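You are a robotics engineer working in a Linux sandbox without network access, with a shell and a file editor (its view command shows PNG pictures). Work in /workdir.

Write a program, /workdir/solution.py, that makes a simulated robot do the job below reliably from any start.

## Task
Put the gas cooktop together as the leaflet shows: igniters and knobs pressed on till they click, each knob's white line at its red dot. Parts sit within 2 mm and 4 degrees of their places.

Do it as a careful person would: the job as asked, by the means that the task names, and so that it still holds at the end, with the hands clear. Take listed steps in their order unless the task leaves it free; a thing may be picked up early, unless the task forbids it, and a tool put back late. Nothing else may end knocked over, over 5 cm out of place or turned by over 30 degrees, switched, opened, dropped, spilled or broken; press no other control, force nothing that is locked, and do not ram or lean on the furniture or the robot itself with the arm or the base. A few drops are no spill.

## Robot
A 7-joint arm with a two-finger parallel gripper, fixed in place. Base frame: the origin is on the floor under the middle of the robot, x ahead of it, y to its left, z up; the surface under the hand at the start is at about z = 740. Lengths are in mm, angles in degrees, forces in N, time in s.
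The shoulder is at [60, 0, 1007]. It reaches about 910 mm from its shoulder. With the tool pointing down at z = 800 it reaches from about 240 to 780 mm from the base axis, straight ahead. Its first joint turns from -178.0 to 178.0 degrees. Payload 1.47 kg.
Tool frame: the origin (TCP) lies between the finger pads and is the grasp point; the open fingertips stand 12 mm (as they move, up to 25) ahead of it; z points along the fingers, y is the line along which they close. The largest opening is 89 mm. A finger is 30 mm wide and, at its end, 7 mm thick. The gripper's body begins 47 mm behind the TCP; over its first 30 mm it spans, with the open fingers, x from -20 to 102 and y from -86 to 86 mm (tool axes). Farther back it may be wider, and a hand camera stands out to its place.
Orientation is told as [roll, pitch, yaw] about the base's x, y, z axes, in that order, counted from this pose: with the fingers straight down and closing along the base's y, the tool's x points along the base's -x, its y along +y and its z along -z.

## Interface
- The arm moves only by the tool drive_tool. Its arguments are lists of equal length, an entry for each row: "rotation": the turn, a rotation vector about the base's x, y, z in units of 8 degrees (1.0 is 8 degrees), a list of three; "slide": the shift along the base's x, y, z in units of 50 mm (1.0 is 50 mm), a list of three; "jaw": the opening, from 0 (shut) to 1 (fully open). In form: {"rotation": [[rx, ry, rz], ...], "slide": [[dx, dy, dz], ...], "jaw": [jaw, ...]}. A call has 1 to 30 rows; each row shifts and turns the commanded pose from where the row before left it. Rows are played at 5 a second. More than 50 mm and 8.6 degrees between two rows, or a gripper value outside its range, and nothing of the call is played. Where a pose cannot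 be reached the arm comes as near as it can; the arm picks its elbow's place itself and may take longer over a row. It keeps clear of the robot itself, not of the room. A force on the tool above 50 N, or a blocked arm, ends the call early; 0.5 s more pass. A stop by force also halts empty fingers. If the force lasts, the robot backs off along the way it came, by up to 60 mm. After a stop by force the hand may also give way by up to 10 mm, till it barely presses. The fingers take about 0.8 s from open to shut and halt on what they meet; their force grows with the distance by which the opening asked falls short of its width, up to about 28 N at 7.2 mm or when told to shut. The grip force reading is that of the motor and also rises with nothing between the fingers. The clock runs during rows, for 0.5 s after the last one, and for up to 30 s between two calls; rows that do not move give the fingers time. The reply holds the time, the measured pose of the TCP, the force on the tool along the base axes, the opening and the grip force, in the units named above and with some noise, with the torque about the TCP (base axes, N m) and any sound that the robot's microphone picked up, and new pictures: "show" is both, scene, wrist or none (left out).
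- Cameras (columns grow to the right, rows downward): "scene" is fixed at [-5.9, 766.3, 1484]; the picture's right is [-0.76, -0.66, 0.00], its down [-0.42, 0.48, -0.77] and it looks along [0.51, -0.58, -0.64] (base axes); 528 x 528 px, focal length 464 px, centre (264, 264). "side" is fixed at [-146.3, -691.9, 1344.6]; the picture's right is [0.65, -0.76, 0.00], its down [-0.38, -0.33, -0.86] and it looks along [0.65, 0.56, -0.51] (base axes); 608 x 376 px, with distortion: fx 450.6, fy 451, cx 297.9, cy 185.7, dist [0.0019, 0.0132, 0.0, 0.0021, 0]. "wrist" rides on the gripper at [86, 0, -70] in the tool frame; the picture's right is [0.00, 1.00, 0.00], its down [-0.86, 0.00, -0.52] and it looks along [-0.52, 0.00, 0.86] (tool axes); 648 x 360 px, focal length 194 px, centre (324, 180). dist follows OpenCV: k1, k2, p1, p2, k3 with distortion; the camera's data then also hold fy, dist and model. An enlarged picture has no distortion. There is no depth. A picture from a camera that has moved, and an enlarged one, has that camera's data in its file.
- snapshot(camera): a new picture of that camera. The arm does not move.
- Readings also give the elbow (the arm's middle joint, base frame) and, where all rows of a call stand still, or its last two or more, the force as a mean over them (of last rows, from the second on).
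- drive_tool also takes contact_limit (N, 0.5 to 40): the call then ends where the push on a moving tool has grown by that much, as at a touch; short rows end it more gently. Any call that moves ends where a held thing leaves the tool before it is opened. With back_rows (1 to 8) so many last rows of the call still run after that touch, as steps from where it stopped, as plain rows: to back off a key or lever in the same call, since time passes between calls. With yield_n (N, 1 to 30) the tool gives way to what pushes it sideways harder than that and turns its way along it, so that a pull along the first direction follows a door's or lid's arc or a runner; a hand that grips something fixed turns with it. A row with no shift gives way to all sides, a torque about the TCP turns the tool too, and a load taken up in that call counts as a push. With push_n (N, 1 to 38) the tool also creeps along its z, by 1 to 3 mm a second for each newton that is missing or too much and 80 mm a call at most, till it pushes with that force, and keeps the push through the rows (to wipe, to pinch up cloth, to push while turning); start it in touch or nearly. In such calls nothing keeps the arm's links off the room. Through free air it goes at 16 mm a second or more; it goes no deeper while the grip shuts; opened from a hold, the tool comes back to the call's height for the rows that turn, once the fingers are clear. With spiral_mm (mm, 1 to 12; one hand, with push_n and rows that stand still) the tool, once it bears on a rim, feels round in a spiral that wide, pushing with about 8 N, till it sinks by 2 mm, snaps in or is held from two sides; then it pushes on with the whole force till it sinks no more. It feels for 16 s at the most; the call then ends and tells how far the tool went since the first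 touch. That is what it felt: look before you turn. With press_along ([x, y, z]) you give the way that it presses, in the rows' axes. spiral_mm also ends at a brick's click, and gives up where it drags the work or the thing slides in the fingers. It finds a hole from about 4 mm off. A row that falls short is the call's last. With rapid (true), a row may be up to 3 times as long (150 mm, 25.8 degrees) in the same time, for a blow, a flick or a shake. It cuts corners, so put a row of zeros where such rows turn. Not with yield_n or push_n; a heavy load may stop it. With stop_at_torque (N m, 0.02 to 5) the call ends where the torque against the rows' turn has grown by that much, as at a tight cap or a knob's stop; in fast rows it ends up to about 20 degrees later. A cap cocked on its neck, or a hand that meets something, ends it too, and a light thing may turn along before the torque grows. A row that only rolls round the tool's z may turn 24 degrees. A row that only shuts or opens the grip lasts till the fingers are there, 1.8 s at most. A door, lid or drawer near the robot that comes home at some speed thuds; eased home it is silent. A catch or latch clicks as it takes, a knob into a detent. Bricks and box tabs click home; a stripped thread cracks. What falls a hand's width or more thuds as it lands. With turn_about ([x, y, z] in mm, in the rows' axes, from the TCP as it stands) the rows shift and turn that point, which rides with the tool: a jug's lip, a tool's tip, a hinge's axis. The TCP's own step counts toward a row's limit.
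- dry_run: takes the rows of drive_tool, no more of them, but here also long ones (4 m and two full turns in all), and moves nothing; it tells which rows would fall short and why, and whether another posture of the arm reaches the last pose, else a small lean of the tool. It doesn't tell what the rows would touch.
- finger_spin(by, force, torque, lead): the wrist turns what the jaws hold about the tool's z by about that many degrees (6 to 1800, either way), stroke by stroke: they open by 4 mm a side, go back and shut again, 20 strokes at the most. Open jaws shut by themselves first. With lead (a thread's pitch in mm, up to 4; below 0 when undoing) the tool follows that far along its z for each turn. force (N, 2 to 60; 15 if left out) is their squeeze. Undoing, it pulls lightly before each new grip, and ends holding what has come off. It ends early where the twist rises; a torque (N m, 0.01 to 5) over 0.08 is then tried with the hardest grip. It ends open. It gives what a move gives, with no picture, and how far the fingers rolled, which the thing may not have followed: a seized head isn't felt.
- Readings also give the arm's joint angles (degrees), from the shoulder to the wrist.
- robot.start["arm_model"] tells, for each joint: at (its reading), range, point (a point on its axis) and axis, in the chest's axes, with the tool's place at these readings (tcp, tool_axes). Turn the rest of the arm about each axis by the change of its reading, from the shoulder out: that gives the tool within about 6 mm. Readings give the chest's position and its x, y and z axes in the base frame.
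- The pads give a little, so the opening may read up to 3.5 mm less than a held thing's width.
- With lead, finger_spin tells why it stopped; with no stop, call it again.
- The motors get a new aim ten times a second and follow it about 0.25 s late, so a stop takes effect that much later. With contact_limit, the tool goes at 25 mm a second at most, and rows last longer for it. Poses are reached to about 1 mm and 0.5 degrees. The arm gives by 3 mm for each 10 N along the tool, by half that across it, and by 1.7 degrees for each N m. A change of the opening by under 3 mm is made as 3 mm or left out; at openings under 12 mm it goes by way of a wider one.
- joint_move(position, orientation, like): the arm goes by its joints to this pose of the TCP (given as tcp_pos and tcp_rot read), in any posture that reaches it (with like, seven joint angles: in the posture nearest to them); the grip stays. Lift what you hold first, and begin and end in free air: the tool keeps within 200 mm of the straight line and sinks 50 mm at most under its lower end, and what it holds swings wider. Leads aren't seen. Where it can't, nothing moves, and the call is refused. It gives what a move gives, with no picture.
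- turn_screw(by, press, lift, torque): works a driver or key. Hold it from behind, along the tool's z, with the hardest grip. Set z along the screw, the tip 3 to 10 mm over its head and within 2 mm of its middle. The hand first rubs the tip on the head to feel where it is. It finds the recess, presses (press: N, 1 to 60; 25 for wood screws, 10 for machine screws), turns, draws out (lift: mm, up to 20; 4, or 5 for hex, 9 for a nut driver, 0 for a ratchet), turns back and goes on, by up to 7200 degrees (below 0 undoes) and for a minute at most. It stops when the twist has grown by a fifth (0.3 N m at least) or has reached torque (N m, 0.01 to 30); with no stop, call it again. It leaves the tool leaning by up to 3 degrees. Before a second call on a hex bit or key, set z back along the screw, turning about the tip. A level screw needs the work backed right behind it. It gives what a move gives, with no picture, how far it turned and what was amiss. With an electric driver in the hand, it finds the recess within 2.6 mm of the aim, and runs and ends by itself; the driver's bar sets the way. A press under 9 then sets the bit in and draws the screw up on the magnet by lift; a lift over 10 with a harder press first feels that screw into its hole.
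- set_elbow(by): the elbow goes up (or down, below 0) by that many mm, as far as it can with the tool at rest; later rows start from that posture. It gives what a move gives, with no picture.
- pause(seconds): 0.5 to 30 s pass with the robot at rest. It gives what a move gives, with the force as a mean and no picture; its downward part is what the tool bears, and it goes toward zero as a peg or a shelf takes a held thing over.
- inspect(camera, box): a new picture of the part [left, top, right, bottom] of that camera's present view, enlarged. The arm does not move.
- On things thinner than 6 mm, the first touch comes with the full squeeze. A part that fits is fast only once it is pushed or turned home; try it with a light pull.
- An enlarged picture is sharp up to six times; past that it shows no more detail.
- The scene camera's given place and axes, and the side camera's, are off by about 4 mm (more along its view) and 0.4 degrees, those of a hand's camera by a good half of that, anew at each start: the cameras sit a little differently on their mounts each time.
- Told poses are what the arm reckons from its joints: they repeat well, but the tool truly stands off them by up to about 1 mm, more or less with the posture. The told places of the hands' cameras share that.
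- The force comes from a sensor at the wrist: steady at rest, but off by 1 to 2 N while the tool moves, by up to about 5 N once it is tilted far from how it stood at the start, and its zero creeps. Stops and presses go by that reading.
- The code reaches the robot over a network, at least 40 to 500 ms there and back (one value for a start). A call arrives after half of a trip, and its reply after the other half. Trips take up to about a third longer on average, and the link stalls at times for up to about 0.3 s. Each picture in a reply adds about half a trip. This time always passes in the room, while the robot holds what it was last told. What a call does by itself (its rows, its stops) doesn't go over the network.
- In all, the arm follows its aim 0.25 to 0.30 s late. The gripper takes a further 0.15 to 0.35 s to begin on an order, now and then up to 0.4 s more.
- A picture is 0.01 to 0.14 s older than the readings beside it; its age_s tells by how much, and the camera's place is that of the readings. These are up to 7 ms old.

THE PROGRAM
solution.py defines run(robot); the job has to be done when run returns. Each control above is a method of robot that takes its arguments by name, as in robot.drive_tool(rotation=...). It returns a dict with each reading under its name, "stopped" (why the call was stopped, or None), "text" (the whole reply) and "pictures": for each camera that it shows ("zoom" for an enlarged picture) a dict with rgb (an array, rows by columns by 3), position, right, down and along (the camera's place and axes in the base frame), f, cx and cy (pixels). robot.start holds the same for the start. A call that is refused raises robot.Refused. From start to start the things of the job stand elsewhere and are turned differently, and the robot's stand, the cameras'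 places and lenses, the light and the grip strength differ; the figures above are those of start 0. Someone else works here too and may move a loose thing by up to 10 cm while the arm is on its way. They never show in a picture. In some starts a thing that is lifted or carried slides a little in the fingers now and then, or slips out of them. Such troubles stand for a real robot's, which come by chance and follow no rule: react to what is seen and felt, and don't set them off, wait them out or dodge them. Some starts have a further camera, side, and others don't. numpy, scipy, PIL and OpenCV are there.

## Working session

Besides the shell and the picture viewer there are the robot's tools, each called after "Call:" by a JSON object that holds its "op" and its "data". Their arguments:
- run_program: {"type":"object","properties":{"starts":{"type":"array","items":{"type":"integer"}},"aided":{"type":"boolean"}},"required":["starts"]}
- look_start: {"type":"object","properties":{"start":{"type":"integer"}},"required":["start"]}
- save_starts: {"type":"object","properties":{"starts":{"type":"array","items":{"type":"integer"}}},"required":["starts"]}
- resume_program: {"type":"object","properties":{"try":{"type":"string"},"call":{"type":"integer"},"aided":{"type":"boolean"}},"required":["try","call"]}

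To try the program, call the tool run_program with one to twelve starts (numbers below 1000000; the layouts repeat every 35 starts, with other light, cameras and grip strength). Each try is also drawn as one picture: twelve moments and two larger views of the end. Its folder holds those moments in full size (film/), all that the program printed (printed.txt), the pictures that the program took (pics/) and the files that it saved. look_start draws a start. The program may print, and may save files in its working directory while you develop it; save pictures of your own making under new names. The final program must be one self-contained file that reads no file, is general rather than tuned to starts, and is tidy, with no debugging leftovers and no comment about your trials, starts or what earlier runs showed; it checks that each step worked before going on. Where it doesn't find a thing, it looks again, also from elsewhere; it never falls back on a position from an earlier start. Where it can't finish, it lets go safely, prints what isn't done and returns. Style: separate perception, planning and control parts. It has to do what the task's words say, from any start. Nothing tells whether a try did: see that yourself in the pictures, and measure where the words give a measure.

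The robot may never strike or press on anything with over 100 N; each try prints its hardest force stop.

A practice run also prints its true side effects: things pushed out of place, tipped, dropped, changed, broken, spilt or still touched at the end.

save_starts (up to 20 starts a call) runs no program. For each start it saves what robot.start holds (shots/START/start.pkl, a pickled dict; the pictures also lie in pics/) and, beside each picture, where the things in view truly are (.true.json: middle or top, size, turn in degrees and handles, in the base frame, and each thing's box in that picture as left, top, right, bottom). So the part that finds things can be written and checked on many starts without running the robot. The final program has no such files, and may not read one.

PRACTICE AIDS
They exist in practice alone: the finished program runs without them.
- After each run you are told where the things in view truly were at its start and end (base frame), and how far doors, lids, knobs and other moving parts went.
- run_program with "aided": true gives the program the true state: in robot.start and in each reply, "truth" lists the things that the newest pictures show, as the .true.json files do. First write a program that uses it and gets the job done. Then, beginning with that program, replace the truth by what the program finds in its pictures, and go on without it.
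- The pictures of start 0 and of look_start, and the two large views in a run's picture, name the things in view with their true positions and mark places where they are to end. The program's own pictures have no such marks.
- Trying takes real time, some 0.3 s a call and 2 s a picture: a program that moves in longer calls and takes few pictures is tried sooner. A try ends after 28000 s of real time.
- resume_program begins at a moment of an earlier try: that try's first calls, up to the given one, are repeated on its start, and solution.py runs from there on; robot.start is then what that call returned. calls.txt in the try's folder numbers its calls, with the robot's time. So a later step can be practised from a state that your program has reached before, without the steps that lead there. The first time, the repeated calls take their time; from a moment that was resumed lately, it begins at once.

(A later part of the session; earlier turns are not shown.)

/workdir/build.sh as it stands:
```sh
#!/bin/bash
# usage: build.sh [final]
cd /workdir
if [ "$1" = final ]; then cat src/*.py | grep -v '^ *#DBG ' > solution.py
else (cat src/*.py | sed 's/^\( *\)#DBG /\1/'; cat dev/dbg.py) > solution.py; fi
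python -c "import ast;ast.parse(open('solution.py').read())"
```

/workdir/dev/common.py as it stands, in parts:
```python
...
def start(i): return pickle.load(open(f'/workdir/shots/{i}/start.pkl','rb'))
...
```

```bash
cd /workdir && cp solution.py dev/probe_stub.py && cat solution.py && ./build.sh final && cmp solution.py dev/final_v2.py && wc solution.py && ls && ls runs | tail -20
```

```text
def run(robot):
    print({k: v for k, v in robot.start.items() if k in ('stopped', 'clock', 'tcp_pos', 'tcp_rot', 'contact_force', 'gripper_width', 'heard', 'joint angles')})
  2532  14689 124932 solution.py
build.sh
dev
pics
runs
shots
solution.py
src
start0
059_start122
060_start127
061_start118
062_start118
062_start121
062_start122
062_start127
063_start129
063_start130
063_start131
063_start132
063_start133
063_start134
063_start135
063_start136
063_start137
063_start138
063_start139
063_start141
064_start131
```

```bash
cd /workdir && cat src/72_job.py
```

```text
# ----------------------------------------------------------------------------
# Control: handling the parts
# ----------------------------------------------------------------------------

class Handler(Scout):
    """Takes parts, carries them, sets them down and presses them home."""

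    MOST_TIP = 10.0
    HARDEST_PUSH = 47.0
    CERAMIC_HOLD = 21.0     # a harder push makes the pads slide down an igniter

    def __init__(self, arm, world):
        super().__init__(arm, world)
        self.planner = Planner(arm.kinematics, world)

    def come_over(self, handling):
        self.arm.jaw = max(handling.opening, 14)
        self.travel(shifted(handling.tool, 55 * handling.back))

    def approach(self, thing, handling):
        """Come near a loose part and look once more. Gives the tool's pose for the grip."""
        self.come_over(handling)
        thing.frame, screens = handling.start, self.world.screens(thing)
        view = self.zoom_on(thing)
        if share_seen(view, *thing.body, screens) > 0.5:
            seen = fit_resting([view], thing.kind, thing.frame, screens, turn_known=True)
            #DBG say('  again',round(seen.match,2),np.round(change_between(thing.frame,seen.frame)[[0,1,5]],1))
            if seen.match > 0.65 * thing.match:
                thing.frame = seen.frame
            elif self.first_doubt("loose"):
                self.lose(thing)
                raise Setback("it no longer shows where it lay")
        return thing.frame @ handling.grip.tool

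    def close_on(self, thing, handling, tool):
        """Go down to a part and shut the fingers on it. Tells whether they hold it."""
        arm, kind, width, back = self.arm, thing.kind, handling.grip.width, handling.back
        arm.jaw = handling.opening
        arm.glide(shifted(tool, 32 * back))
        met = arm.touch(shifted(tool, 5 * back), 3, 2) or arm.touch(shifted(tool, -3 * thing.lies * back))
        #DBG say('  down',met,np.round(change_between(tool,arm.tool)[:3],1))
        if met and (arm.tool - tool)[:3, 3] @ back > 2.5:
            return False
        if kind.soft:
            return arm.pinch(width)
        arm.set_jaw(0)
        #DBG say('  shut',arm.opening,arm.squeeze)
        return (6 if thing.lies else width - 4) < arm.opening < width + 2

    def back_off(self, handling):
        """Open the fingers and leave the way they came."""
        self.arm.relax()
        self.arm.set_jaw(handling.opening)
        self.arm.glide(shifted(self.arm.aim, 55 * handling.back))

    def take(self, thing, handling):
        """Grip a loose part as planned, and bring it out into the open."""
        arm, grip = self.arm, handling.grip
        #DBG say(' take',thing.kind.name,np.round(apply(inverse(self.world.cooktop),thing.middle)),f'm {thing.match:.2f} cost {handling.cost:.1f} open {handling.opening:.0f} w {grip.width:.0f} at',np.round(grip.tool[:3,3]),'lean',round(180-lean_of(handling.tool)),'roll',round(self.kinematics.roll(handling.tool)),round(self.kinematics.roll(handling.goal@grip.tool)))
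        tool = self.approach(thing, handling)
        if not self.close_on(thing, handling, tool):
            self.back_off(handling)
            self.planner.shunned.append(tool)
            self.lose(thing)
            raise Setback("the fingers did not get hold of it")
        self.world.loose.remove(thing)
        self.load = Thing(thing.kind, held_frame(thing, grip, arm.tool, arm.opening))
        arm.least_opening = 4 if thing.lies else arm.opening - 4
        way = self.planner.way_out(arm.aim, self.skin, handling.back)
        if not way and not thing.lies and lean_of(thing.frame) > 4:
            way = [shifted(arm.aim, 20 * unit(thing.frame[:3, 2] + UP))]
        arm.follow(paced([arm.aim, *way], 5) if way else [])
        #DBG inject(self)

    def holding_at(self, frame):
        """The tool's pose that has the held part in a frame."""
        if not self.load.kind.period and not is_lying(frame):
            frame = frame @ upright((0, 0, 0), -yaw_of(inverse(self.arm.aim @ self.load.frame) @ frame))
        return frame @ inverse(self.load.frame)

    def let_go(self):
        arm = self.arm
        thing = Thing(self.load.kind, arm.tool @ self.load.frame)
        self.load, arm.least_opening = None, 0.0
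        arm.relax()
        arm.set_jaw(max(arm.opening + 7, 15))
        arm.rise(55)
        return thing

    def set_down(self):
        """Lower the held part onto a free place; an igniter stops just short, so as not to be pressed on its side.

        A part that dangles lands on its low end and pivots between the pads.
        """
        arm, world, kind = self.arm, self.world, self.load.kind
        held = Thing(kind, arm.aim @ self.load.frame)
        dangles = kind.swing and lean_of(held.frame) > self.MOST_TIP
        stages = levelling(self.load.frame, arm.aim, arm.opening) if dangles else [self.load.frame]
        places = self.planner.parking_places(held)
        place = self.planner.setting(Thing(kind, stages[-1]), arm.opening, places) if places else None
        if place is None:
            spot = places[0][:3, 3] if places else apply(world.cooktop, FREE_SPOTS[1])
            place = pose(spot, (arm.aim @ stages[-1])[:3, :3])
            hand = apply(inverse(stages[-1]), hand_shape(round(arm.opening)).skin)
            place[2, 3] += world.floor_under(spot) - apply(place, np.r_[kind.shape.skin, hand])[:, 2].min()
        tool = place @ inverse(stages[-1])
        low_end = kind.shape.skin[apply(tool @ stages[0], kind.shape.skin)[:, 2].argmin()]
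        way = [shifted(tool, apply(place, low_end) - apply(tool @ stage, low_end) - UP) for stage in stages]
        self.travel(shifted(way[0], (13 + kind.swing) * UP))
        arm.touch(shifted(way[0], (2.2 if kind is IGNITER else -7) * UP))
        #DBG say('  landed',np.round(change_between(way[0],arm.tool)[:3],1))
        if dangles:
            arm.play(paced([arm.aim, *way[1:]], 3), contact_limit=20)
            #DBG say('  flat',np.round(change_between(way[-1],arm.tool)[:3],1),arm.force); arm.look()
            self.load.frame = stages[-1]

    def park(self):
        """Set the held part down in a free place. Gives it, if it is then seen to lie there."""
        arm, world, kind = self.arm, self.world, self.load.kind
        self.set_down()
        thing = self.let_go()
        if world.floor_under(thing.middle) > world.bench:
            self.refit([arm.look()])
        seen = world.levelled([self.zoom_on(thing)], Thing(kind, thing.frame, 0.0))
        #DBG say('  parked',round(seen.match,2),np.round(change_between(thing.frame,seen.frame)[:3],1))
        if seen.match < 0.72:
            self.lose(thing)
            return None
        world.loose.append(seen)
        return seen

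    def lower(self, goal):
        """Aim the held part at its place and lower it till it rests. Gives the tool's height at which it is seated."""
        arm, kind = self.arm, self.load.kind
        seated = self.holding_at(self.world.cooktop @ goal)
        gap, level = kind.entry - kind.seat, seated[2, 3]
        arm.follow(paced([arm.aim, shifted(seated, (gap + 7) * UP), shifted(seated, (gap + 2.5) * UP)], 3))
        arm.weigh()
        lag = (arm.aim - arm.tool)[:3, 3] * [1, 1, 0]
        if np.linalg.norm(lag) > 0.7:
            arm.follow([shifted(arm.aim, (lag - UP) / 2)])
        radii = [1.8, 2.6, 3.6]
        while True:
            met = arm.touch(shifted(arm.aim, (level - kind.sag - 7 - arm.aim[2, 3]) * UP), 4, 1)
            #DBG say('  put',met,np.round(change_between(seated,arm.tool)[:3],1))
            if not met and (beneath := [*self.world.stack(goal[:3, 3]).values()]):
                self.lose(beneath[-1])
                raise Setback(f"the {beneath[-1].kind.name} is no longer there to bear it")
            if arm.tool[2, 3] < level + kind.slack or not radii:
                return level
            while radii and not arm.rub(radii.pop(0)):
                pass

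    def poise(self, goal, hover):
        """Hold the part level a little over its place, with both freshly seen."""
        arm, world, load = self.arm, self.world, self.load
        for height in (hover + load.kind.swing, *[hover] * 4):
            self.travel(shifted(world.cooktop @ goal @ inverse(load.frame), height * UP))
            steady = self.sight_load()
            if not steady and (lean_of(arm.tool @ load.frame) > self.MOST_TIP
                               or self.planner.setting(load, arm.opening, [world.cooktop @ goal]) is None):
                raise Setback("it has slid too far in the fingers")
            if steady and height == hover and self.sight_cooktop():
                return
        raise Setback("it cannot be lined up with its place")

    def put(self, goal):
        """Set the held part into its place, given in the cooktop's frame, and press it home if it clicks."""
        arm, kind = self.arm, self.load.kind
        hover = kind.entry - kind.seat + 7
        for _ in range(3):
            self.poise(goal, hover)
            arm.sounds = ""
            level = self.lower(goal)
            seated = arm.tool[2, 3] < level + kind.slack
            if seated and kind.clicks:
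                arm.press(self.HARDEST_PUSH, arm.tool[2, 3] - level + 5)
                #DBG say('  pressed',round(arm.tool[2,3]-level,1),np.round(arm.push),arm.sounds)
            if arm.clicked if kind.clicks else seated:
                return
            arm.glide(shifted(arm.aim, (level + hover - arm.aim[2, 3]) * UP), 5)
        self.planner.shunned.append(arm.aim)
        raise Setback("it does not go into its place")

    def nudge(self, thing, frame, change, grips):
        """Grip a part that stands in a frame, and shift or turn it without lifting it. Tells whether it was gripped."""
        handling = self.planner.reaching(thing, frame, grips)
        #DBG say(' nudge',thing.kind.name,np.round(change,1),handling and (round(handling.cost,1),handling.opening,round(180-lean_of(handling.tool))))
        if handling is None:
            return False
        self.come_over(handling)
        if gripped := self.close_on(thing, handling, handling.tool):
            frames = [moved(frame, share * change) for share in np.linspace(0, 1, 13)]
            self.arm.play(paced([step @ inverse(frame) @ handling.tool for step in frames], 5))
        self.back_off(handling)
        return gripped

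    def press_again(self, thing):
        """Press a fitted part that may have come unclicked. If the fingers do not find it, it counts as lost."""
        arm = self.arm
        if handling := self.planner.reaching(thing, thing.frame, upright_grips(thing.kind, exact=True)):
            self.come_over(handling)
            if self.close_on(thing, handling, handling.tool):
                arm.sounds = ""
                arm.weigh()
                arm.press(self.CERAMIC_HOLD if thing.kind is IGNITER else self.HARDEST_PUSH - 5, 3)
                #DBG say('  repressed',thing.kind.name,round(arm.tool[2,3]-handling.tool[2,3],1),np.round(arm.push),arm.sounds)
            else:
                self.lose(thing)
            self.back_off(handling)

    def roll_base(self, base, angle):
        """Turn a fitted burner base, which is too wide to grip, by drawing the shut fingers along its rim."""
        arm, centre = self.arm, base.frame[:3, 3]
        handling = self.planner.reaching(base, base.frame, rim_touches(base.kind))
        #DBG say(' roll',base.kind.name,angle,handling and round(handling.cost,1))
        if handling is None:
            return
        tool, arm.jaw = handling.tool, 0.0
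        inward = unit((centre - tool[:3, 3]) * [1, 1, 0])
        self.travel(shifted(tool, 55 * UP))
        arm.set_jaw(0)
        if arm.touch(shifted(tool, -4 * UP), 3, 1.5) and arm.tool[2, 3] < tool[2, 3] + 1.5:
            arm.follow([pose(arm.tool[:3, 3] + 0.8 * UP, tool[:3, :3])])
            if arm.touch(shifted(arm.aim, 9 * inward)):
                arm.follow([shifted(arm.aim, inward)])
                pivot = apply(inverse(arm.aim), centre)
                arm.follow([moved(arm.aim, np.r_[0, 0, 0, step * UP], pivot) for step in ticks(0, angle, 0.6)])
                #DBG say('  rolled',np.round(change_between(tool,arm.tool),1),arm.force)
            arm.follow([shifted(arm.aim, -5 * inward)])
        arm.rise(55)

    def shove_cooktop(self, tool, shift):
        """Slide the cooktop a little over the bench, with the shut fingers against the edge of its plate."""
        arm, world, way = self.arm, self.world, unit(shift)
        arm.jaw = 0.0
        self.travel(shifted(tool, 55 * UP))
        arm.set_jaw(0)
        if not arm.touch(tool, 3, 2) and arm.touch(shifted(arm.aim, 12 * way)):
            start = arm.tool[:3, 3]
            arm.weigh()
            for _ in range(15):
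                #DBG say('  shove',round((start + shift - arm.tool[:3, 3]) @ way,1),arm.push)
                if (start + shift - arm.tool[:3, 3]) @ way < 1 or -arm.push @ way > 30:
                    break
                arm.follow([shifted(arm.aim, way), shifted(arm.aim, 2 * way)])
            #DBG say('  shoved',np.round(arm.tool[:3,3]-start,1),arm.force)
            world.move_cooktop(shifted(world.cooktop, way * ((arm.tool[:3, 3] - start) @ way)))
            arm.glide(pose(arm.tool[:3, 3] - 5 * way, tool[:3, :3]), 4)
        arm.rise(55)
        self.sight_cooktop()

    def recover(self):
        """Get the hand up into free air, and note where a part that has left it may lie."""
        arm = self.arm
        with contextlib.suppress(Slipped):
            if arm.tool[2, 3] < self.world.cooktop[2, 3] + 90:
                arm.rise(45)
            arm.straighten()
        if self.load and arm.holds:
            #DBG say('  still held',arm.opening,arm.squeeze)
            arm.least_opening = arm.least_opening or max(arm.opening - 4, 1)
        elif self.load and not arm.least_opening:
            #DBG say('  fell at',np.round(apply(inverse(self.world.cooktop),apply(arm.slip @ self.load.frame,(0,0,0)))),arm.sounds[-12:])
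            self.lose(Thing(self.load.kind, arm.slip @ self.load.frame))
            self.load = None

    def stand_clear(self):
        """Set down what is still held, and take the hand away."""
        cooktop = self.world.cooktop
        for _ in range(3):
            try:
                if self.load:
                    self.park()
                self.travel(pose(apply(cooktop, (-120, 0, 220)), hand_down(yaw_of(cooktop))))
                return
            except Setback:
                self.recover()


# ----------------------------------------------------------------------------
# The job
# ----------------------------------------------------------------------------

STEPS = ([(IGNITER, at) for at in SOCKETS.values()]
         + [(parts[size], at) for parts in (BASES, CROWNS, CAPS) for size, at in BURNERS.items()]
         + [(kind, at) for kind in (SEAL, COLLAR, KNOB) for at in STEMS.values()]
         + [(SUPPORT, at) for at in BURNERS.values()])


class Fitter(Handler):
    """Goes through the leaflet's steps, and looks over the work at the end."""

    MOST_GOES = 10
    MOST_TURN, MOST_SHIFT = 2.2, 1.4

    @property
    def steps_left(self):
        return [(kind, at) for kind, at in STEPS if kind not in self.world.stack(at)]

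    def make_room(self, thing):
        """Shove the cooktop off a part, draw a pan support nearer, or move a neighbour out of the way."""
        if shove := self.planner.uncovering(thing):
            self.shove_cooktop(*shove)
            return
        if thing.kind is SUPPORT and (shift := self.planner.drawing_near(thing)) is not None:
            if self.nudge(thing, thing.frame, np.r_[shift, 0, 0, 0], dragging_grips()):
                thing.frame = shifted(thing.frame, shift)
                return
        other = self.planner.in_the_way(thing)
        other = other and self.revisit(other)
        if handling := other and self.planner.parking(other):
            self.take(other, handling)
            self.park()
        else:
            thing.match /= 2

    def secure(self):
        """A pop tells that some part has come unclicked: press them all again."""
        if self.arm.popped:
            for thing in [thing for thing in self.world.fitted if thing.kind.clicks]:
                self.press_again(thing)
            self.arm.popped = False

    def fit_part(self, kind, goal):
        """One go at finding a part, fitting it and seeing that it sits right."""
        world, planner = self.world, self.planner
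        if self.load:
            self.sight_load()
            self.park()
        self.secure()
        thing = self.find(kind)
        if thing.kind is kind and not kind.clicks and is_at(thing, world.cooktop @ goal):
            world.loose.remove(thing)
            world.fitted.append(Thing(kind, world.cooktop @ goal))
            return
        handling = planner.fitting(thing, world.cooktop @ goal)
        if handling is None:
            if not (handling := planner.parking(thing)):
                self.make_room(thing)
                raise Setback("there was no room to grip it")
            self.take(thing, handling)
            thing = self.park()
            if not (handling := thing and planner.fitting(thing, world.cooktop @ goal)):
                raise Setback("it does not lie as it was laid")
        goal = inverse(world.cooktop) @ handling.goal
        self.take(thing, handling)
        if thing.kind.righted:
            self.travel(handling.goal @ handling.grip.tool)
            self.lose(self.let_go())
            raise Setback("it lay on its face")
        #DBG if kind is KNOB and SKEW: goal = goal @ upright((0,0,0), SKEW.pop())
        self.put(goal)
        self.let_go()
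        thing = Thing(kind, world.cooktop @ goal)
        world.fitted.append(thing)
        #DBG if kind.clicks: self.sight_fitted(thing, self.zoom_on(thing))
        if not kind.clicks and not self.sight_fitted(thing, self.zoom_on(thing)):
            self.lose(thing)
            raise Setback("it does not look right")

    def install(self):
        """Work on the first step that is not done, with a new go after each setback, till all are done."""
        goes = collections.Counter()
        while steps := self.steps_left:
            kind, at = steps[0]
            goes[kind, tuple(at)] += 1
            if goes[kind, tuple(at)] > self.MOST_GOES:
                raise Hopeless(f"the {kind.name} could not be fitted")
            try:
                self.fit_part(kind, pose(at + kind.seat * UP))
                self.doubts.clear()
            except Setback as trouble:
                print(f"{kind.name}: {trouble}")
                #DBG say('SETBACK',kind.name,trouble)
                self.recover()

    def review_burner(self, size):
        """See that a burner's parts are still in their places, and put right a base or cap that has crept."""
        world, stack = self.world, self.world.stack(BURNERS[size])
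        base, cap, support = stack[BASES[size]], stack[CAPS[size]], stack[SUPPORT]
        for goes_left in (3, 2, 1, 0):
            view = self.view_from_above(base.frame[:3, 3], 260, 2)
            self.refit([view])
            seen = {thing: self.sight_fitted(thing, view) for thing in (cap, support)}
            if amiss := [thing for thing in seen if seen[thing] is None]:
                for thing in amiss:
                    self.lose(thing)
                return
            askew, aside = base_turn(view, base, world.screens(base)), (seen[cap].middle - cap.middle)[:2]
            #DBG say('  burner',size,askew,np.round(aside,1))
            if goes_left and abs(askew) >= 2:
                self.roll_base(base, -1.25 * askew)
            elif goes_left and np.linalg.norm(aside) > self.MOST_SHIFT:
                self.nudge(cap, seen[cap].frame, np.r_[-aside, 0, 0, 0, 0], upright_grips(cap.kind, exact=True))
            else:
                return

    def review_knob(self, knob):
        """See that a knob's line points at its dot, and turn it there if it does not."""
        for _ in range(3):
            seen = self.sight_fitted(knob, self.view_from_above(knob.middle, 200, 3))
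            askew = seen and wrap(yaw_of(seen.frame) - yaw_of(knob.frame))
            if not seen or abs(askew) < self.MOST_TURN:
                return
            self.nudge(knob, seen.frame, np.r_[0, 0, 0, -askew * UP], upright_grips(KNOB, exact=True))

    def assemble(self):
        """Fit the parts in the leaflet's order, and go back to those that a last look finds amiss."""
        for _ in range(4):
            try:
                if not self.world.loose and not self.world.fitted:
                    self.survey()
                self.install()
                self.secure()
                for size in BURNERS:
                    self.review_burner(size)
                for knob in [thing for thing in self.world.fitted if thing.kind is KNOB]:
                    self.review_knob(knob)
                if not self.steps_left and not self.arm.popped:
                    return
            except Setback as trouble:
                print(f"looking around: {trouble}")
                #DBG say('SETBACK looking',trouble)
                self.recover()
        raise Hopeless("the last look still finds something amiss")


def explore(arm):
    """The world with the cooktop in it, or None if that cannot be found."""
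    for _ in range(3):
        try:
            return World(measure_cooktop(arm, locate_cooktop(arm)))
        except Setback as trouble:
            print(f"cooktop: {trouble}")
            arm.rise(100)
    return None


def run(robot):
    arm = Arm(robot)
    world = explore(arm)
    if world is None:
        print("Nothing is fitted: the cooktop was not found.")
        return
    fitter = Fitter(arm, world)
    try:
        fitter.assemble()
        print("The cooktop is put together.")
    except Hopeless as trouble:
        print(f"Stopped: {trouble}. Not fitted: {', '.join(kind.name for kind, _ in fitter.steps_left) or 'none'}.")
    finally:
        fitter.stand_clear()
```

```bash
cd /workdir && cat src/60_arm.py && sed -n 55,70p runs/063_start131/calls.txt | cut -c1-700
```

```text
# ----------------------------------------------------------------------------
# Control: the arm, its fingers and its camera
# ----------------------------------------------------------------------------

class Setback(Exception):
    """A step did not go as planned; it may be tried again."""


class Slipped(Setback):
    """The held thing left the fingers."""


class Hopeless(Exception):
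    """A step cannot be done."""


class Arm:
    """`tool` is the measured pose of the tool and `aim` the commanded one, around which it settles."""

    ROWS_PER_CALL = 30

    def __init__(self, robot):
        self.robot = robot
        self.kinematics = Kinematics(robot.start)
        self.sounds, self.popped, self.slip, self.least_opening = "", False, None, 0.0
        self.note(robot.start)
        self.aim, self.jaw = self.tool, self.opening
        self.weigh()
        self.mount = inverse(self.tool) @ told_camera(robot.start["pictures"]["wrist"])
        self.lens = View(robot.start["pictures"]["wrist"], np.eye(4), self.mount)

    def call(self, control, **arguments):
        try:
            return getattr(self.robot, control)(**arguments)
        except self.robot.Refused as refusal:
            raise Setback(f"{control} was refused: {refusal}") from refusal

    def note(self, reply):
        rotation = Rotation.from_euler("xyz", reply["tcp_rot"], degrees=True).as_matrix() @ FINGERS_DOWN
        self.tool = pose(reply["tcp_pos"], rotation)
        self.opening, self.squeeze = reply["gripper_width"], reply["gripper_force"]
        self.force = np.array(reply["contact_force"], float)
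        self.joints = np.array(reply["joint angles"], float)
        self.stopped, self.rested = reply["stopped"] or "", False
        heard = str(reply.get("heard", ""))
        self.sounds += heard
        self.popped = self.popped or "pop" in heard
        #DBG extra(reply)
        #DBG if self.stopped and 'as was asked' not in self.stopped: say('    STOP',self.stopped)
        if self.least_opening and ("left the tool" in self.stopped or self.opening < self.least_opening):
            self.aim, self.slip, self.least_opening = self.tool, self.tool, 0.0
            raise Slipped("it slipped out of the fingers")

    @property
    def holds(self):
        """Whether the fingers bear on something."""
        return self.squeeze > 4 and self.opening > max(self.jaw + 0.7, 4)

    def play(self, poses, **options):
        """Drive through poses, one a row. Tells whether all of them were played."""
        for first in range(0, len(poses), self.ROWS_PER_CALL):
            line = [self.aim] + poses[first:first + self.ROWS_PER_CALL]
            rows = np.array([change_between(a, b) for a, b in zip(line, line[1:])])
            self.note(self.call("drive_tool", slide=(rows[:, :3] / 50).tolist(), rotation=(rows[:, 3:] / 8).tolist(),
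                                jaw=[self.jaw / WIDEST_OPENING] * len(rows), **options))
            if "on the row's line" in self.stopped:
                way = unit(line[-1][:3, 3] - line[0][:3, 3])
                self.aim = shifted(line[0], way * (way @ (self.tool[:3, 3] - line[0][:3, 3])))
                return False
            self.aim = line[-1]
            miss = change_between(self.tool, self.aim)
            if self.stopped or max(np.linalg.norm(miss[:3]), np.linalg.norm(miss[3:])) > 3 + np.linalg.norm(self.force):
                #DBG say('    SHORT',np.round(miss,1),self.joints,self.force)
                self.aim = self.tool
                return False
        return True

    def follow(self, poses):
        if not self.play(poses):
            raise Setback("the arm did not get where it was sent")

    def glide(self, target, step=12.0):
        self.follow(paced([self.aim, target], step))

    def touch(self, target, limit=3.0, step=0.8):
        """Creep towards a pose. Tells whether something was met on the way."""
        change = change_between(self.aim, target)
        count = max(1, math.ceil(np.linalg.norm(change[:3]) / step))
        return not self.play([moved(self.aim, change * (i + 1) / count) for i in range(count)], contact_limit=limit)

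    @property
    def clicked(self):
        return "snap" in self.sounds or "click" in self.sounds

    @property
    def push(self):
        """The force on the tool since it was last weighed."""
        return self.force - self.weight

    def weigh(self):
        self.weight = self.force

    def press(self, force, depth):
        """Push straight down, giving way sideways, till it clicks, bears that force or has sunk that deep."""
        floor = self.tool[2, 3] - depth
        for _ in range(25):
            if self.clicked or self.push[2] > force - 1 or self.tool[2, 3] < floor:
                return
            sideways = self.push * [1, 1, 0]
            step = unit(sideways) * np.clip(0.3 * (np.linalg.norm(sideways) - 0.7), 0, 1.5)
            step -= np.clip(0.35 * (force - self.push[2]), 1, 3.5) * UP
            self.follow([shifted(self.aim, step / 2), shifted(self.aim, step)])
            #DBG say('   push',np.round(self.tool[:3,3],1),round(self.aim[2,3]-self.tool[2,3],1),self.push,self.sounds)

    def rub(self, radius):
        """Bear lightly on what was met and go once round a circle. Tells whether the tool sank in."""
        centre, height = pose(np.r_[self.aim[:2, 3], self.tool[2, 3] - 2.5], self.aim[:3, :3]), self.tool[2, 3]
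        for angles in np.split(np.arange(0, 360, 30), 2):
            self.follow([shifted(centre, radius * towards(angle)) for angle in angles])
            #DBG say('   rub',radius,np.round((self.tool-centre)[:2,3],1),round(self.tool[2,3]-height,1),self.push)
            if self.tool[2, 3] < height - 1.3:
                self.follow([pose(self.tool[:3, 3], self.aim[:3, :3])])
                return True
        self.follow([centre])
        return False

    def rise(self, height):
        self.play(paced([self.aim, shifted(self.aim, height * UP)], 12))

    def relax(self):
        """Take back the push, so that the hand stays where it is when it lets go."""
        if self.tool[2, 3] - self.aim[2, 3] > 1.5:
            self.glide(pose(self.tool[:3, 3] - 0.7 * UP, self.aim[:3, :3]), 4)

    def rest(self, seconds=0.5):
        self.note(self.call("pause", seconds=seconds))
        self.rested = True

    def set_jaw(self, opening):
        self.jaw = float(np.clip(opening, 0, WIDEST_OPENING))
        self.play([self.aim] * 4)

    def pinch(self, width):
        """Close just firmly on a soft thing, which may prove thinner than it looks. Tells whether it is held."""
        for opening in (width - 3.2, width - 4.6):
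            self.set_jaw(opening)
            #DBG say('  shut',self.opening,self.squeeze)
            if self.holds and self.opening < width + 2:
                return True
            self.set_jaw(width + 3)
        return False

    def go_by_joints(self, target, like=None):
        """Go to a pose, in the plain posture unless another is given. Tells whether there was a way."""
        like = self.kinematics.joints(target) if like is None else like
        if like is None:
            return False
        angles = Rotation.from_matrix(target[:3, :3] @ FINGERS_DOWN).as_euler("xyz", degrees=True)
        try:
            reply = self.call("joint_move", position=target[:3, 3].tolist(), orientation=angles.tolist(),
                              like=like.tolist())
        except Setback:
            #DBG say('    REFUSED',self.joints,like,target[:3,3])
            return False
        self.note(reply)
        self.aim = self.tool if self.stopped else target
        return True

    def straighten(self):
        """Rows let the elbow wander: bring it back to the plain posture, in steps that barely move the tool."""
        start, plain = self.joints, self.kinematics.joints(self.aim)
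        if plain is None or np.abs(plain - start).max() < 20:
            return
        first, middle, last = (self.kinematics.forward(joints)[0][:3, 3] for joints in np.linspace(start, plain, 3))
        steps = math.ceil(math.sqrt(np.linalg.norm(middle - (first + last) / 2) / 4 + 0.1))
        #DBG say('    straighten',start,steps)
        for step in range(1, steps + 1):
            self.go_by_joints(self.aim, start + (plain - start) * step / steps)

    def eye_pose(self, eye, point, camera_side):
        """The tool's pose that has the camera at `eye` with `point` in clear view, above the fingers."""
        ahead = (point - eye) @ towards(camera_side)
        squint = math.degrees(math.acos(self.mount[2, 2]))
        rotation = hand_down(camera_side, math.degrees(math.atan2(ahead, eye[2] - point[2])) + squint - 12)
        return pose(eye - rotation @ self.mount[:3, 3], rotation)

    def look(self, point=None, zoom=1.0):
        """A picture from the hand's camera, enlarged around a point, with the hand masked out."""
        if not self.rested:
            self.rest()
        if zoom <= 1:
            reply = self.call("snapshot", camera="wrist")
        else:
            self.lens.remount(self.tool @ self.mount)
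            size = np.round(self.lens.size / min(zoom, 6))
            corner = np.clip(np.round(self.lens.project(point) - size / 2), 0, self.lens.size - size)
            reply = self.call("inspect", camera="wrist", box=np.r_[corner, corner + size].astype(int).tolist())
        view = View(reply["pictures"]["wrist" if zoom <= 1 else "zoom"], self.tool, self.mount)
        view.mask(hand_shape(round(self.opening)), self.tool)
        #DBG keep(self,view)
        return view


55 116.2 s inspect
56 122.0 s drive_tool
57 123.4 s joint_move
58 124.7 s joint_move
59 126.0 s pause
60 126.2 s inspect
61 128.0 s drive_tool
62 131.6 s drive_tool
63 134.2 s drive_tool
64 136.2 s drive_tool
65 138.4 s drive_tool
66 140.6 s drive_tool
67 142.6 s drive_tool
68 145.1 s drive_tool
69 147.9 s drive_tool
70 149.3 s joint_move
```

```bash
cd /workdir && cat src/52_planning.py
```

```text
@dataclass
class Grip:
    """A way to hold a part."""

    tool: np.ndarray        # the tool's pose in the part's frame
    width: float
    cost: float = 0.0


@dataclass
class Handling:
    """A grip, and where the part is taken and put with it."""

    grip: Grip
    opening: float
    start: np.ndarray
    goal: np.ndarray
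    cost: float

    @property
    def tool(self):
        return self.start @ self.grip.tool

    @property
    def back(self):
        """The way by which the hand comes in: along its fingers, unless they lie nearly level."""
        return -self.tool[:3, 2] if lean_of(self.tool) > 128 else UP


def fingertips_at(point, rotation, width):
    return pose(point - fingertip(width) * rotation[:, 2], rotation)


def upright_grips(kind, exact):
    """The grips on a part that stands as it is fitted. A knob taken by its skirt may turn, so that is not exact."""
    if kind is SUPPORT:
        return [Grip(fingertips_at([0.15 * lean - 46, 0, kind.grip_level - 0.1 * lean], hand_down(0, lean), 6),
                     6, (lean / 25) ** 2) for lean in (0, 10, 18, 25, 32, 40)]

    def grips(sides, width, level, lowest, cost):
        for side, lean, offset in itertools.product(sides, (0, 10, 20), (0, -4, 4, -8, 8, -12)):
            height = max(level, lowest + PAD_HALF_WIDTH * math.sin(math.radians(lean)))
            yield Grip(fingertips_at(offset * towards(side) + height * UP, hand_down(side, lean), width), width,
                       cost + (lean / 9) ** 2 + (offset / 5) ** 2)

    every_side = np.arange(0, 360, 7.5)
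    if kind is KNOB:
        by_skirt = [] if exact else grips(every_side, 38, 3, 1.5, 3)
        return [*grips((0, 180), kind.width, kind.grip_level, 15, 0), *by_skirt]
    lowest = 5.5 if kind in BASES.values() else 9 if kind is IGNITER else 1.2
    return list(grips(every_side if kind.period else [0], kind.width, kind.grip_level, lowest, 0))


def dragging_grips():
    """The grips near a pan support's corners, which do to slide it but not to lift it."""
    return [Grip(fingertips_at(np.array([x, 0.25 * lean - 45, 19]), hand_down(90, lean), 6), 6, (lean / 25) ** 2)
            for x in (-76.5, 76.5) for lean in (0, 10, 20, 30, 40)]


def rim_touches(kind):
    """Where the shut fingers stand just outside a burner base's rim, between the arms of its pan support."""
    return [Grip(fingertips_at((kind.rings[0][0] + 10) * towards(side) + UP, hand_down(side + across), 0), 0)
            for side in (45, 135, 225, 315) for across in (-90, 90)]


def lying_grips(edge):
    """The grips from above on a lying igniter: by its sides, by its ends, or askew, so that the pads turn it.

    `edge` is the heading of the plate's edges, counted from that of the igniter's plug.
    """
    frame, grips = lying(4.5 * UP, 0), []
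    skin = apply(frame, IGNITER.shape.skin)
    sides = np.r_[np.arange(0, 360, 90), edge + np.arange(0, 360, 15)]
    for side, along, lean in itertools.product(sides, np.linspace(-13.2, 13.2, 13), (0, 8)):
        across, askew = towards(side + 90), abs(wrap(side, 180))
        low, high = (skin @ across).min(), (skin @ across).max()
        point = along * towards(side) + (low + high) / 2 * across + PAD_HALF_WIDTH * math.sin(math.radians(lean)) * UP
        cost = np.interp(askew, (0, 60, 90), (0, 8, 4)) + (along / 7) ** 2 * (1 + askew / 45) + lean
        grips.append(Grip(inverse(frame) @ fingertips_at(point, hand_down(side, lean), high - low), high - low, cost))
    return grips


def raising_grip():
    """The slanted grip on a lying igniter, with a corner of the pads, that lets a quarter turn stand it up."""
    rotation = hand_down(0, 60)
    corner = np.array([-3.0, 0, 0])
    return Grip(inverse(lying(4.5 * UP, 0)) @ fingertips_at(corner + PAD_HALF_WIDTH * rotation[:, 0], rotation, 9), 9)


def righting_grip(kind):
    """The slanted grip on a part that lies on its face, and the frame from which it tips over right way up."""
    rotation = hand_down(0, 62)
    grip = Grip(fingertips_at([3.5, 0, 1] + PAD_HALF_WIDTH * rotation[:, 0], rotation, kind.width), kind.width)
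    tool = pose((0, 0, 0), hand_down(0, -50))
    tipped = tool @ inverse(grip.tool)
    points = np.r_[apply(tipped, kind.shape.skin), apply(tool, hand_shape(round(kind.width)).skin)]
    return grip, shifted(tipped, np.r_[-apply(tipped, kind.shape.middle)[:2] - [20, 0], 4 - points[:, 2].min()])


def held_frame(thing, grip, tool, opening):
    """A part's frame in that of the tool, once the fingers have centred it and, if it lay askew, turned it."""
    frame, centre = thing.frame, grip.tool[:3, 3] * UP
    if thing.lies:
        centre = CERAMIC_MIDDLE * UP
        if opening < IGNITER.width + 1.5:
            askew = wrap(heading(tool[:3, 1]) + 90 - heading(frame[:3, 2]), 180)
            frame = moved(frame, np.r_[0, 0, 0, askew * UP], centre)
    frame = inverse(tool) @ frame
    return shifted(frame, apply(frame, centre) * [0, -1, 0])


def levelling(frame, tool, opening):
    """The frames in the tool through which a part that hangs aslant pivots between the pads till it is level."""
    up, axis = tool[2, :3], frame[:3, 2]
    angle = math.degrees(math.atan2(np.cross(axis, up)[1], axis @ up))
    pads = apply(inverse(frame), between_pads(opening))
    return [moved(frame, np.array([0, 0, 0, 0, step, 0]), pads) for step in ticks(0, angle, 5)]


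def alike_frames(kind, frame, yaw):
    """All the frames in which an upright part is the same as in this one; a round part's are counted from a yaw."""
    turns = np.arange(0, 360, kind.period) if kind.period else yaw - yaw_of(frame) + np.arange(0, 360, 10)
    return [frame @ upright((0, 0, 0), angle) for angle in turns]


class Planner:
    """Chooses grips and places. It shuns the poses of the tool at which something went wrong."""

    LEAST_ROOM = 0.9
    FINGER_GAPS = (1.6, 2.5, 4, 6)

    def __init__(self, kinematics, world):
        self.kinematics, self.world, self.shunned = kinematics, world, []

    def clearance(self, tool, opening, obstacles, enough):
        """The least distance between the hand and the obstacles. The bench and the plate's top may be touched."""
        skin = apply(tool, hand_shape(round(opening)).skin)
        least = enough if skin[:, 2].min() > self.world.bench - 1 else 0.0
        for shape, back, top in obstacles:
            low = skin[skin[:, 2] < top + (-1 if shape is PLATE else least)]
            if len(low) and least > self.LEAST_ROOM:
                least = min(least, shape.distance(apply(back, low), least).min())
        return least

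    def obstacles(self, frames, without):
        """The bodies near some frames, the nearest first, as (shape, inverse frame, height of the top)."""
        places = np.array([frame[:3, 3] for frame in frames])
        near = []
        for shape, frame in self.world.bodies(without):
            skin = apply(frame, shape.skin)
            distance = np.linalg.norm(skin[::7, None] - np.unique(places.round(), axis=0), axis=-1).min()
            if distance < 200:
                near.append((distance, (shape, inverse(frame), skin[:, 2].max())))
        return [obstacle for _, obstacle in sorted(near, key=lambda found: found[0])]

    def dislike(self, tool):
        changes = [change_between(tool, other) for other in self.shunned]
        return 5 * sum(np.linalg.norm(c[:3]) < 15 and np.linalg.norm(c[3:]) < 25 for c in changes)

    def stand(self, grip, frames, gaps, obstacles):
        """The best of the part's frames for a grip, as (cost, opening, frame); `gaps` are per finger."""
        kinematics, best = self.kinematics, (np.inf, None, None)
        for frame in sorted(frames, key=lambda f: abs(kinematics.roll(f @ grip.tool))):
            tool = frame @ grip.tool
            roll_cost = (kinematics.roll(tool) / 150) ** 2
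            if roll_cost >= best[0]:
                break
            room, opening = self.LEAST_ROOM, None
            for gap in gaps:
                left = self.clearance(tool, grip.width + 2 * gap, obstacles, gap)
                if left <= room:
                    break
                room, opening = left, grip.width + 2 * gap
            cost = roll_cost + self.dislike(tool) + 12 / room - 12 / max(gaps) if opening else np.inf
            if cost < best[0]:
                cost += max(kinematics.strain(tool), kinematics.strain(shifted(tool, 120 * UP)))
            if cost < best[0]:
                best = cost, opening, frame
        return best

    def setting(self, load, opening, frames):
        """The best of some frames in which to set down a part that is already held; or None."""
        return self.stand(Grip(inverse(load.frame), opening), frames, (3,), self.obstacles(frames, None))[2]

    def handling(self, thing, grips, goals):
        """The easiest way to take a thing and put it in one of the goals, or None."""
        best, least = None, np.inf
        starts = [thing.frame] if thing.lies else alike_frames(thing.kind, thing.frame, yaw_of(self.world.cooktop))
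        at_start, at_goal = self.obstacles(starts, thing), self.obstacles(goals, thing)
        for grip in sorted(grips, key=lambda g: g.cost):
            if grip.cost >= least:
                break
            take_cost, opening, start = self.stand(grip, starts, self.FINGER_GAPS, at_start)
            if grip.cost + take_cost >= least:
                continue
            put_cost, _, goal = self.stand(grip, goals, (3,), at_goal)
            if grip.cost + put_cost + take_cost < least:
                least = grip.cost + put_cost + take_cost
                best = Handling(grip, opening, start, goal, least)
        return best

    def reaching(self, thing, frame, grips):
        """The easiest way to grip a thing that stands in a frame and is not to be lifted; or None."""
        frames, handlings = alike_frames(thing.kind, frame, yaw_of(self.world.cooktop)), []
        obstacles = self.obstacles(frames, thing)
        for grip in sorted(grips, key=lambda g: g.cost):
            if all(grip.cost < handling.cost for handling in handlings):
                cost, opening, start = self.stand(grip, frames, self.FINGER_GAPS[2:], obstacles)
                handlings += [Handling(grip, opening, start, start, grip.cost + cost)] if cost < np.inf else []
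        return min(handlings, key=lambda handling: handling.cost, default=None)

    def drawing_near(self, thing):
        """The free slide over the bench that brings a thing nearest to the robot; or None."""
        world, radius = self.world, thing.kind.shape.radius
        skin = apply(thing.frame, thing.kind.shape.skin)
        shifts = [length * towards(yaw_of(world.cooktop) + side)
                  for length in (120, 80, 40) for side in range(100, 261, 20)]
        for shift in sorted(shifts, key=lambda s: flat_distance(thing.middle + s, self.kinematics.shoulder)):
            x, y, _ = apply(inverse(world.cooktop), thing.middle + shift)
            if (x > radius - BENCH_FRONT and abs(y) < BENCH_HALF - radius
                    and all(world.gaps(skin + part, thing).min() > 4 for part in ticks(shift / 8, shift, 15))):
                return shift
        return None

    def uncovering(self, thing):
        """Where the shut fingers stand, and how far they shove the cooktop, to bring a thing out from under its edge.

        The shove ends short of the leaflet. Gives None if the thing is not there, or if there is no room.
        """
        world, out = self.world, self.world.away_from_plate(thing.middle)
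        if world.floor_under(thing.middle) > world.bench or world.beyond_plate(thing.middle) > 0:
            return None
        skin = apply(world.cooktop, PLATE.skin)
        gaps = [LEAFLET.distance(apply(inverse(world.leaflet), skin - length * out), 3.0).min() for length in range(16)]
        length = sum(gap > 1 for gap in gaps) - 1
        beside = np.abs(out @ world.cooktop[:3, :2]) @ PLATE_HALF + PAD_HALF_WIDTH + 6
        for aside in (0, 20, -20, 40, -40) if length > 3 else ():
            point = world.cooktop[:3, 3] + beside * out + aside * np.cross(UP, out) - 11 * UP
            tools = [fingertips_at(point, hand_down(heading(out) + side), 0) for side in (0, 180)]
            if (tool := self.stand(Grip(np.eye(4), 0), tools, (3,), self.obstacles(tools, None))[2]) is not None:
                return tool, -length * out
        return None

    def fitting(self, thing, goal):
        """How to bring a part straight to its place, or, if it lies on its face, to where it falls right; or None."""
        if thing.kind.righted:
            grip, tipped = righting_grip(thing.kind)
            places = self.parking_places(thing, 35)
            return self.handling(thing, [grip], [place @ tipped for place in places]) if places else None
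        if thing.lies and self.world.floor_under(thing.middle) == self.world.bench:
            return None
        grips = [raising_grip()] if thing.lies else upright_grips(thing.kind, exact=True)
        return self.handling(thing, grips, alike_frames(thing.kind, goal, yaw_of(goal)))

    def parking_places(self, thing, room=12):
        """Frames in which a part may be set down clear of all else: an igniter on the plate, others on the bench."""
        world, reach = self.world, thing.kind.shape.radius + room
        if thing.kind is IGNITER:
            spots, turns = FREE_SPOTS, [lying(4.5 * UP, side) for side in (-90, 90)]
        else:
            xs, ys = ticks(reach + 8 - BENCH_FRONT, 150, 25), ticks(reach - BENCH_HALF, BENCH_HALF - reach, 25)
            spots = [np.array([x, y, -COOKTOP_HEIGHT]) for x in xs for y in ys]
            spots.sort(key=lambda spot: flat_distance(apply(world.cooktop, spot), thing.middle))
            spots = [spot for spot in spots if flat_distance(apply(world.cooktop, spot), thing.middle) > reach + 58
                     and world.beyond_plate(apply(world.cooktop, spot)) > reach + 13]
            turns = [upright((0, 0, 0), yaw) for yaw in ((-90, 90) if thing.kind is KNOB else range(0, 360, 30))]
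        disc = annulus(0, reach, 3)
        free = (spot for spot in spots if world.gaps(apply(world.cooktop, spot + disc), thing).min() > 2.5)
        return [world.cooktop @ shifted(frame, spot) for spot in itertools.islice(free, 1) for frame in turns]

    def parking(self, thing):
        """How to bring a part to a free place, where it can be gripped anew; or None."""
        edge = yaw_of(self.world.cooktop) - heading(-thing.frame[:3, 2])
        grips = lying_grips(edge) if thing.lies else upright_grips(thing.kind, exact=False)
        places = self.parking_places(thing)
        return self.handling(thing, grips, places) if places else None

    def in_the_way(self, thing):
        """The nearest of the loose parts around a thing that can be moved; or None."""
        others = [other for other in self.world.loose
                  if other is not thing and other.kind is not HOLDER and thing.gap_to(other) < 50]
        return next(filter(self.parking, sorted(others, key=thing.gap_to)), None)

    def way_out(self, tool, skin, back):
        """Poses that bring the points that ride with the tool out from under the plate's edge."""
        world, points = self.world, apply(tool, skin)
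        headroom = world.cooktop[2, 3] - PLATE_THICKNESS - points[:, 2]
        under = (world.beyond_plate(points) < 4) & (headroom > 0)
        if not under.any():
            return []
        raised = shifted(tool, np.clip(headroom[under].min() - 3, 1.5, 20) * back)
        depth = 4 - world.beyond_plate(apply(raised, skin[under])).min()
        return [raised, shifted(raised, max(depth, 0) * world.away_from_plate(points[under].mean(0)))]


class Room:
    """The free space: within reach, off the leaflet, and over the low things with a margin."""

    CELL, REACH = 5.0, 1200.0

    def __init__(self, kinematics, world, margin):
        self.kinematics, self.to_leaflet = kinematics, inverse(world.leaflet)
        self.corners = [apply(world.cooktop, (x, y, 0)) for x in (-100, -20) for y in (-370, -250, 0, 250, 370)]
        self.heights = np.full((round(2 * self.REACH / self.CELL),) * 2, world.bench + 15)
        points = np.concatenate([apply(frame, shape.skin) for shape, frame in world.bodies() if shape is not LEAFLET])
        np.maximum.at(self.heights, self.cells(points), points[:, 2])
        self.heights = ndimage.grey_dilation(self.heights, size=7) + margin

    def cells(self, points):
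        return tuple(np.clip((points[:, :2] + self.REACH) / self.CELL, 0, len(self.heights) - 1).astype(int).T)

    def lift(self, tool, skin):
        """How far the tool must rise, or may sink, for the points that ride with it to be over everything."""
        points = apply(tool, skin)
        return float((self.heights[self.cells(points)] - points[:, 2]).max())

    def trouble(self, tool, skin):
        """Zero for a pose that the arm reaches, well clear of the leaflet."""
        joints = self.kinematics.joints(tool)
        stretch = 30 if joints is None else max(0.0, 28 - joints[3])
        return stretch + 3 * (15 - LEAFLET.distance(apply(self.to_leaflet @ tool, skin), 15.0).min())


def paced(poses, step):
    """A line of poses cut into rows that start and end gently."""
    changes = [change_between(a, b) for a, b in zip(poses, poses[1:])]
    clock = np.cumsum([0] + [max(np.linalg.norm(c[:3]) / step, np.linalg.norm(c[3:]) / 8, 1e-6) for c in changes])
    if clock[-1] < 0.01:
        return []
    pace = np.convolve(np.ones(math.ceil(clock[-1])), np.ones(3))
    rows = []
    for moment in clock[-1] * np.cumsum(pace) / pace.sum():
        i = min(np.searchsorted(clock, moment, "right"), len(changes)) - 1
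        rows.append(moved(poses[i], changes[i] * (moment - clock[i]) / (clock[i + 1] - clock[i])))
    return rows


def plan_track(room, start, goal, skin, via, timing):
    """Poses from over the start to over the goal, no higher than the things on the way make it needful.

    The hand turns between the two shares of the way that `timing` gives. Also tells the track's cost.
    """
    kinematics = room.kinematics
    sides = [heading(frame[:3, 1]) + 90 for frame in (start, goal)]
    leans = [hand_down(side).T @ frame[:3, :3] for side, frame in zip(sides, (start, goal))]
    swing = (wrap(kinematics.azimuth(goal[:3, 3]) - kinematics.azimuth(start[:3, 3]))
             + kinematics.roll(goal) - kinematics.roll(start))
    tip = turn_between(*leans)
    stations = np.array([start[:3, 3], *via, goal[:3, 3]])
    lengths = np.cumsum([0] + [flat_distance(a, b) + 1e-3 for a, b in zip(stations, stations[1:])])
    count = math.ceil(max(lengths[-1] / 12, (abs(swing) + np.linalg.norm(tip)) / 5 / np.ptp(timing))) + 1
    shares = np.linspace(0, 1, count)
    places = np.c_[np.array([np.interp(shares * lengths[-1], lengths, stations[:, i]) for i in (0, 1)]).T,
                   start[2, 3] + shares * (goal[2, 3] - start[2, 3])]
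    poses = [pose(place, hand_down(sides[0] + turned * swing) @ turn(turned * tip) @ leans[0])
             for place, turned in zip(places, np.interp(shares, timing, (0, 1)))]
    needed = ndimage.maximum_filter1d([p[2, 3] + room.lift(p, skin) for p in poses], 5)
    heights = np.maximum((needed - 8 * np.abs(np.arange(count) - np.arange(count)[:, None])).max(1), places[:, 2])
    nearest = min(flat_distance(place, kinematics.shoulder) for place in places)
    cost = lengths[-1] + 4 * heights.max() + 20 * max(0, 230 - nearest)
    return [shifted(p, (height - p[2, 3]) * UP) for p, height in zip(poses, heights)], cost


def best_track(room, start, goal, skin):
    """The cheapest track that is free of trouble, or else the one with the least."""
    tried = []
    for timing in ((0, 1), (0.4, 1), (0, 0.5)):
        tracks = [plan_track(room, start, goal, skin, via, timing) for via in [[]] + [[c] for c in room.corners]]
        for track, _ in sorted(tracks, key=lambda found: found[1]):
            tried.append((sum(room.trouble(p, skin) for p in track[:0:-3]), track))
            if tried[-1][0] == 0:
                return track
    #DBG say('    troubled route',round(min(t[0] for t in tried),1))
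    return min(tried, key=lambda found: found[0])[1]


def plan_route(room, start, goal, skin, step):
    """Legs of rows that go up, across and down; `skin` holds the points of the hand and its load."""
    track = best_track(room, start, goal, skin)
    swing = sum(np.linalg.norm(change_between(a, b)[3:]) for a, b in zip(track, track[1:]))
    cuts = np.linspace(0, len(track) - 1, math.ceil(max(len(track) / 35, swing / 70)) + 1).astype(int)
    legs = [paced(track[first:last + 1], step) for first, last in zip(cuts, cuts[1:])]
    return [paced([start, track[0]], step / 2) + legs[0], *legs[1:], paced([track[-1], goal], step / 2)]
```

```bash
cd /workdir && cat > solution.py <<'EOF'
def run(robot):
    print({k: v for k, v in robot.start.items() if k in ('stopped', 'clock', 'tcp_pos', 'tcp_rot', 'contact_force', 'gripper_width', 'heard', 'joint angles')})
    robot.snapshot(camera="wrist")
EOF
ls runs/063_start131 runs/063_start131/pics | head -30; cat runs/063_start131/printed.txt; head -5 runs/063_start131/calls.txt
```

```text
runs/063_start131:
calls.txt
film
film.png
pics
printed.txt
solution.py

runs/063_start131/pics:
000_scene.json
000_scene.png
000_side.json
000_side.png
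000_wrist.json
000_wrist.png
003_zoom.json
003_zoom.png
007_zoom.json
007_zoom.png
010_zoom.json
010_zoom.png
022_wrist.json
022_wrist.png
026_wrist.json
026_wrist.png
029_wrist.json
029_wrist.png
033_wrist.json
033_wrist.png
041_zoom.json
igniter: the fingers did not get hold of it
igniter: the arm did not get where it was sent
Stopped: no igniter is to be seen. Not fitted: igniter, large burner base, small burner base, large burner crown, small burner crown, large burner cap, small burner cap, knob seal, knob seal, knob collar, knob collar, burner knob, burner knob, pan support, pan support.
1 3.5 s joint_move
2 4.7 s pause
3 4.9 s inspect
4 7.5 s joint_move
5 8.7 s pause
```

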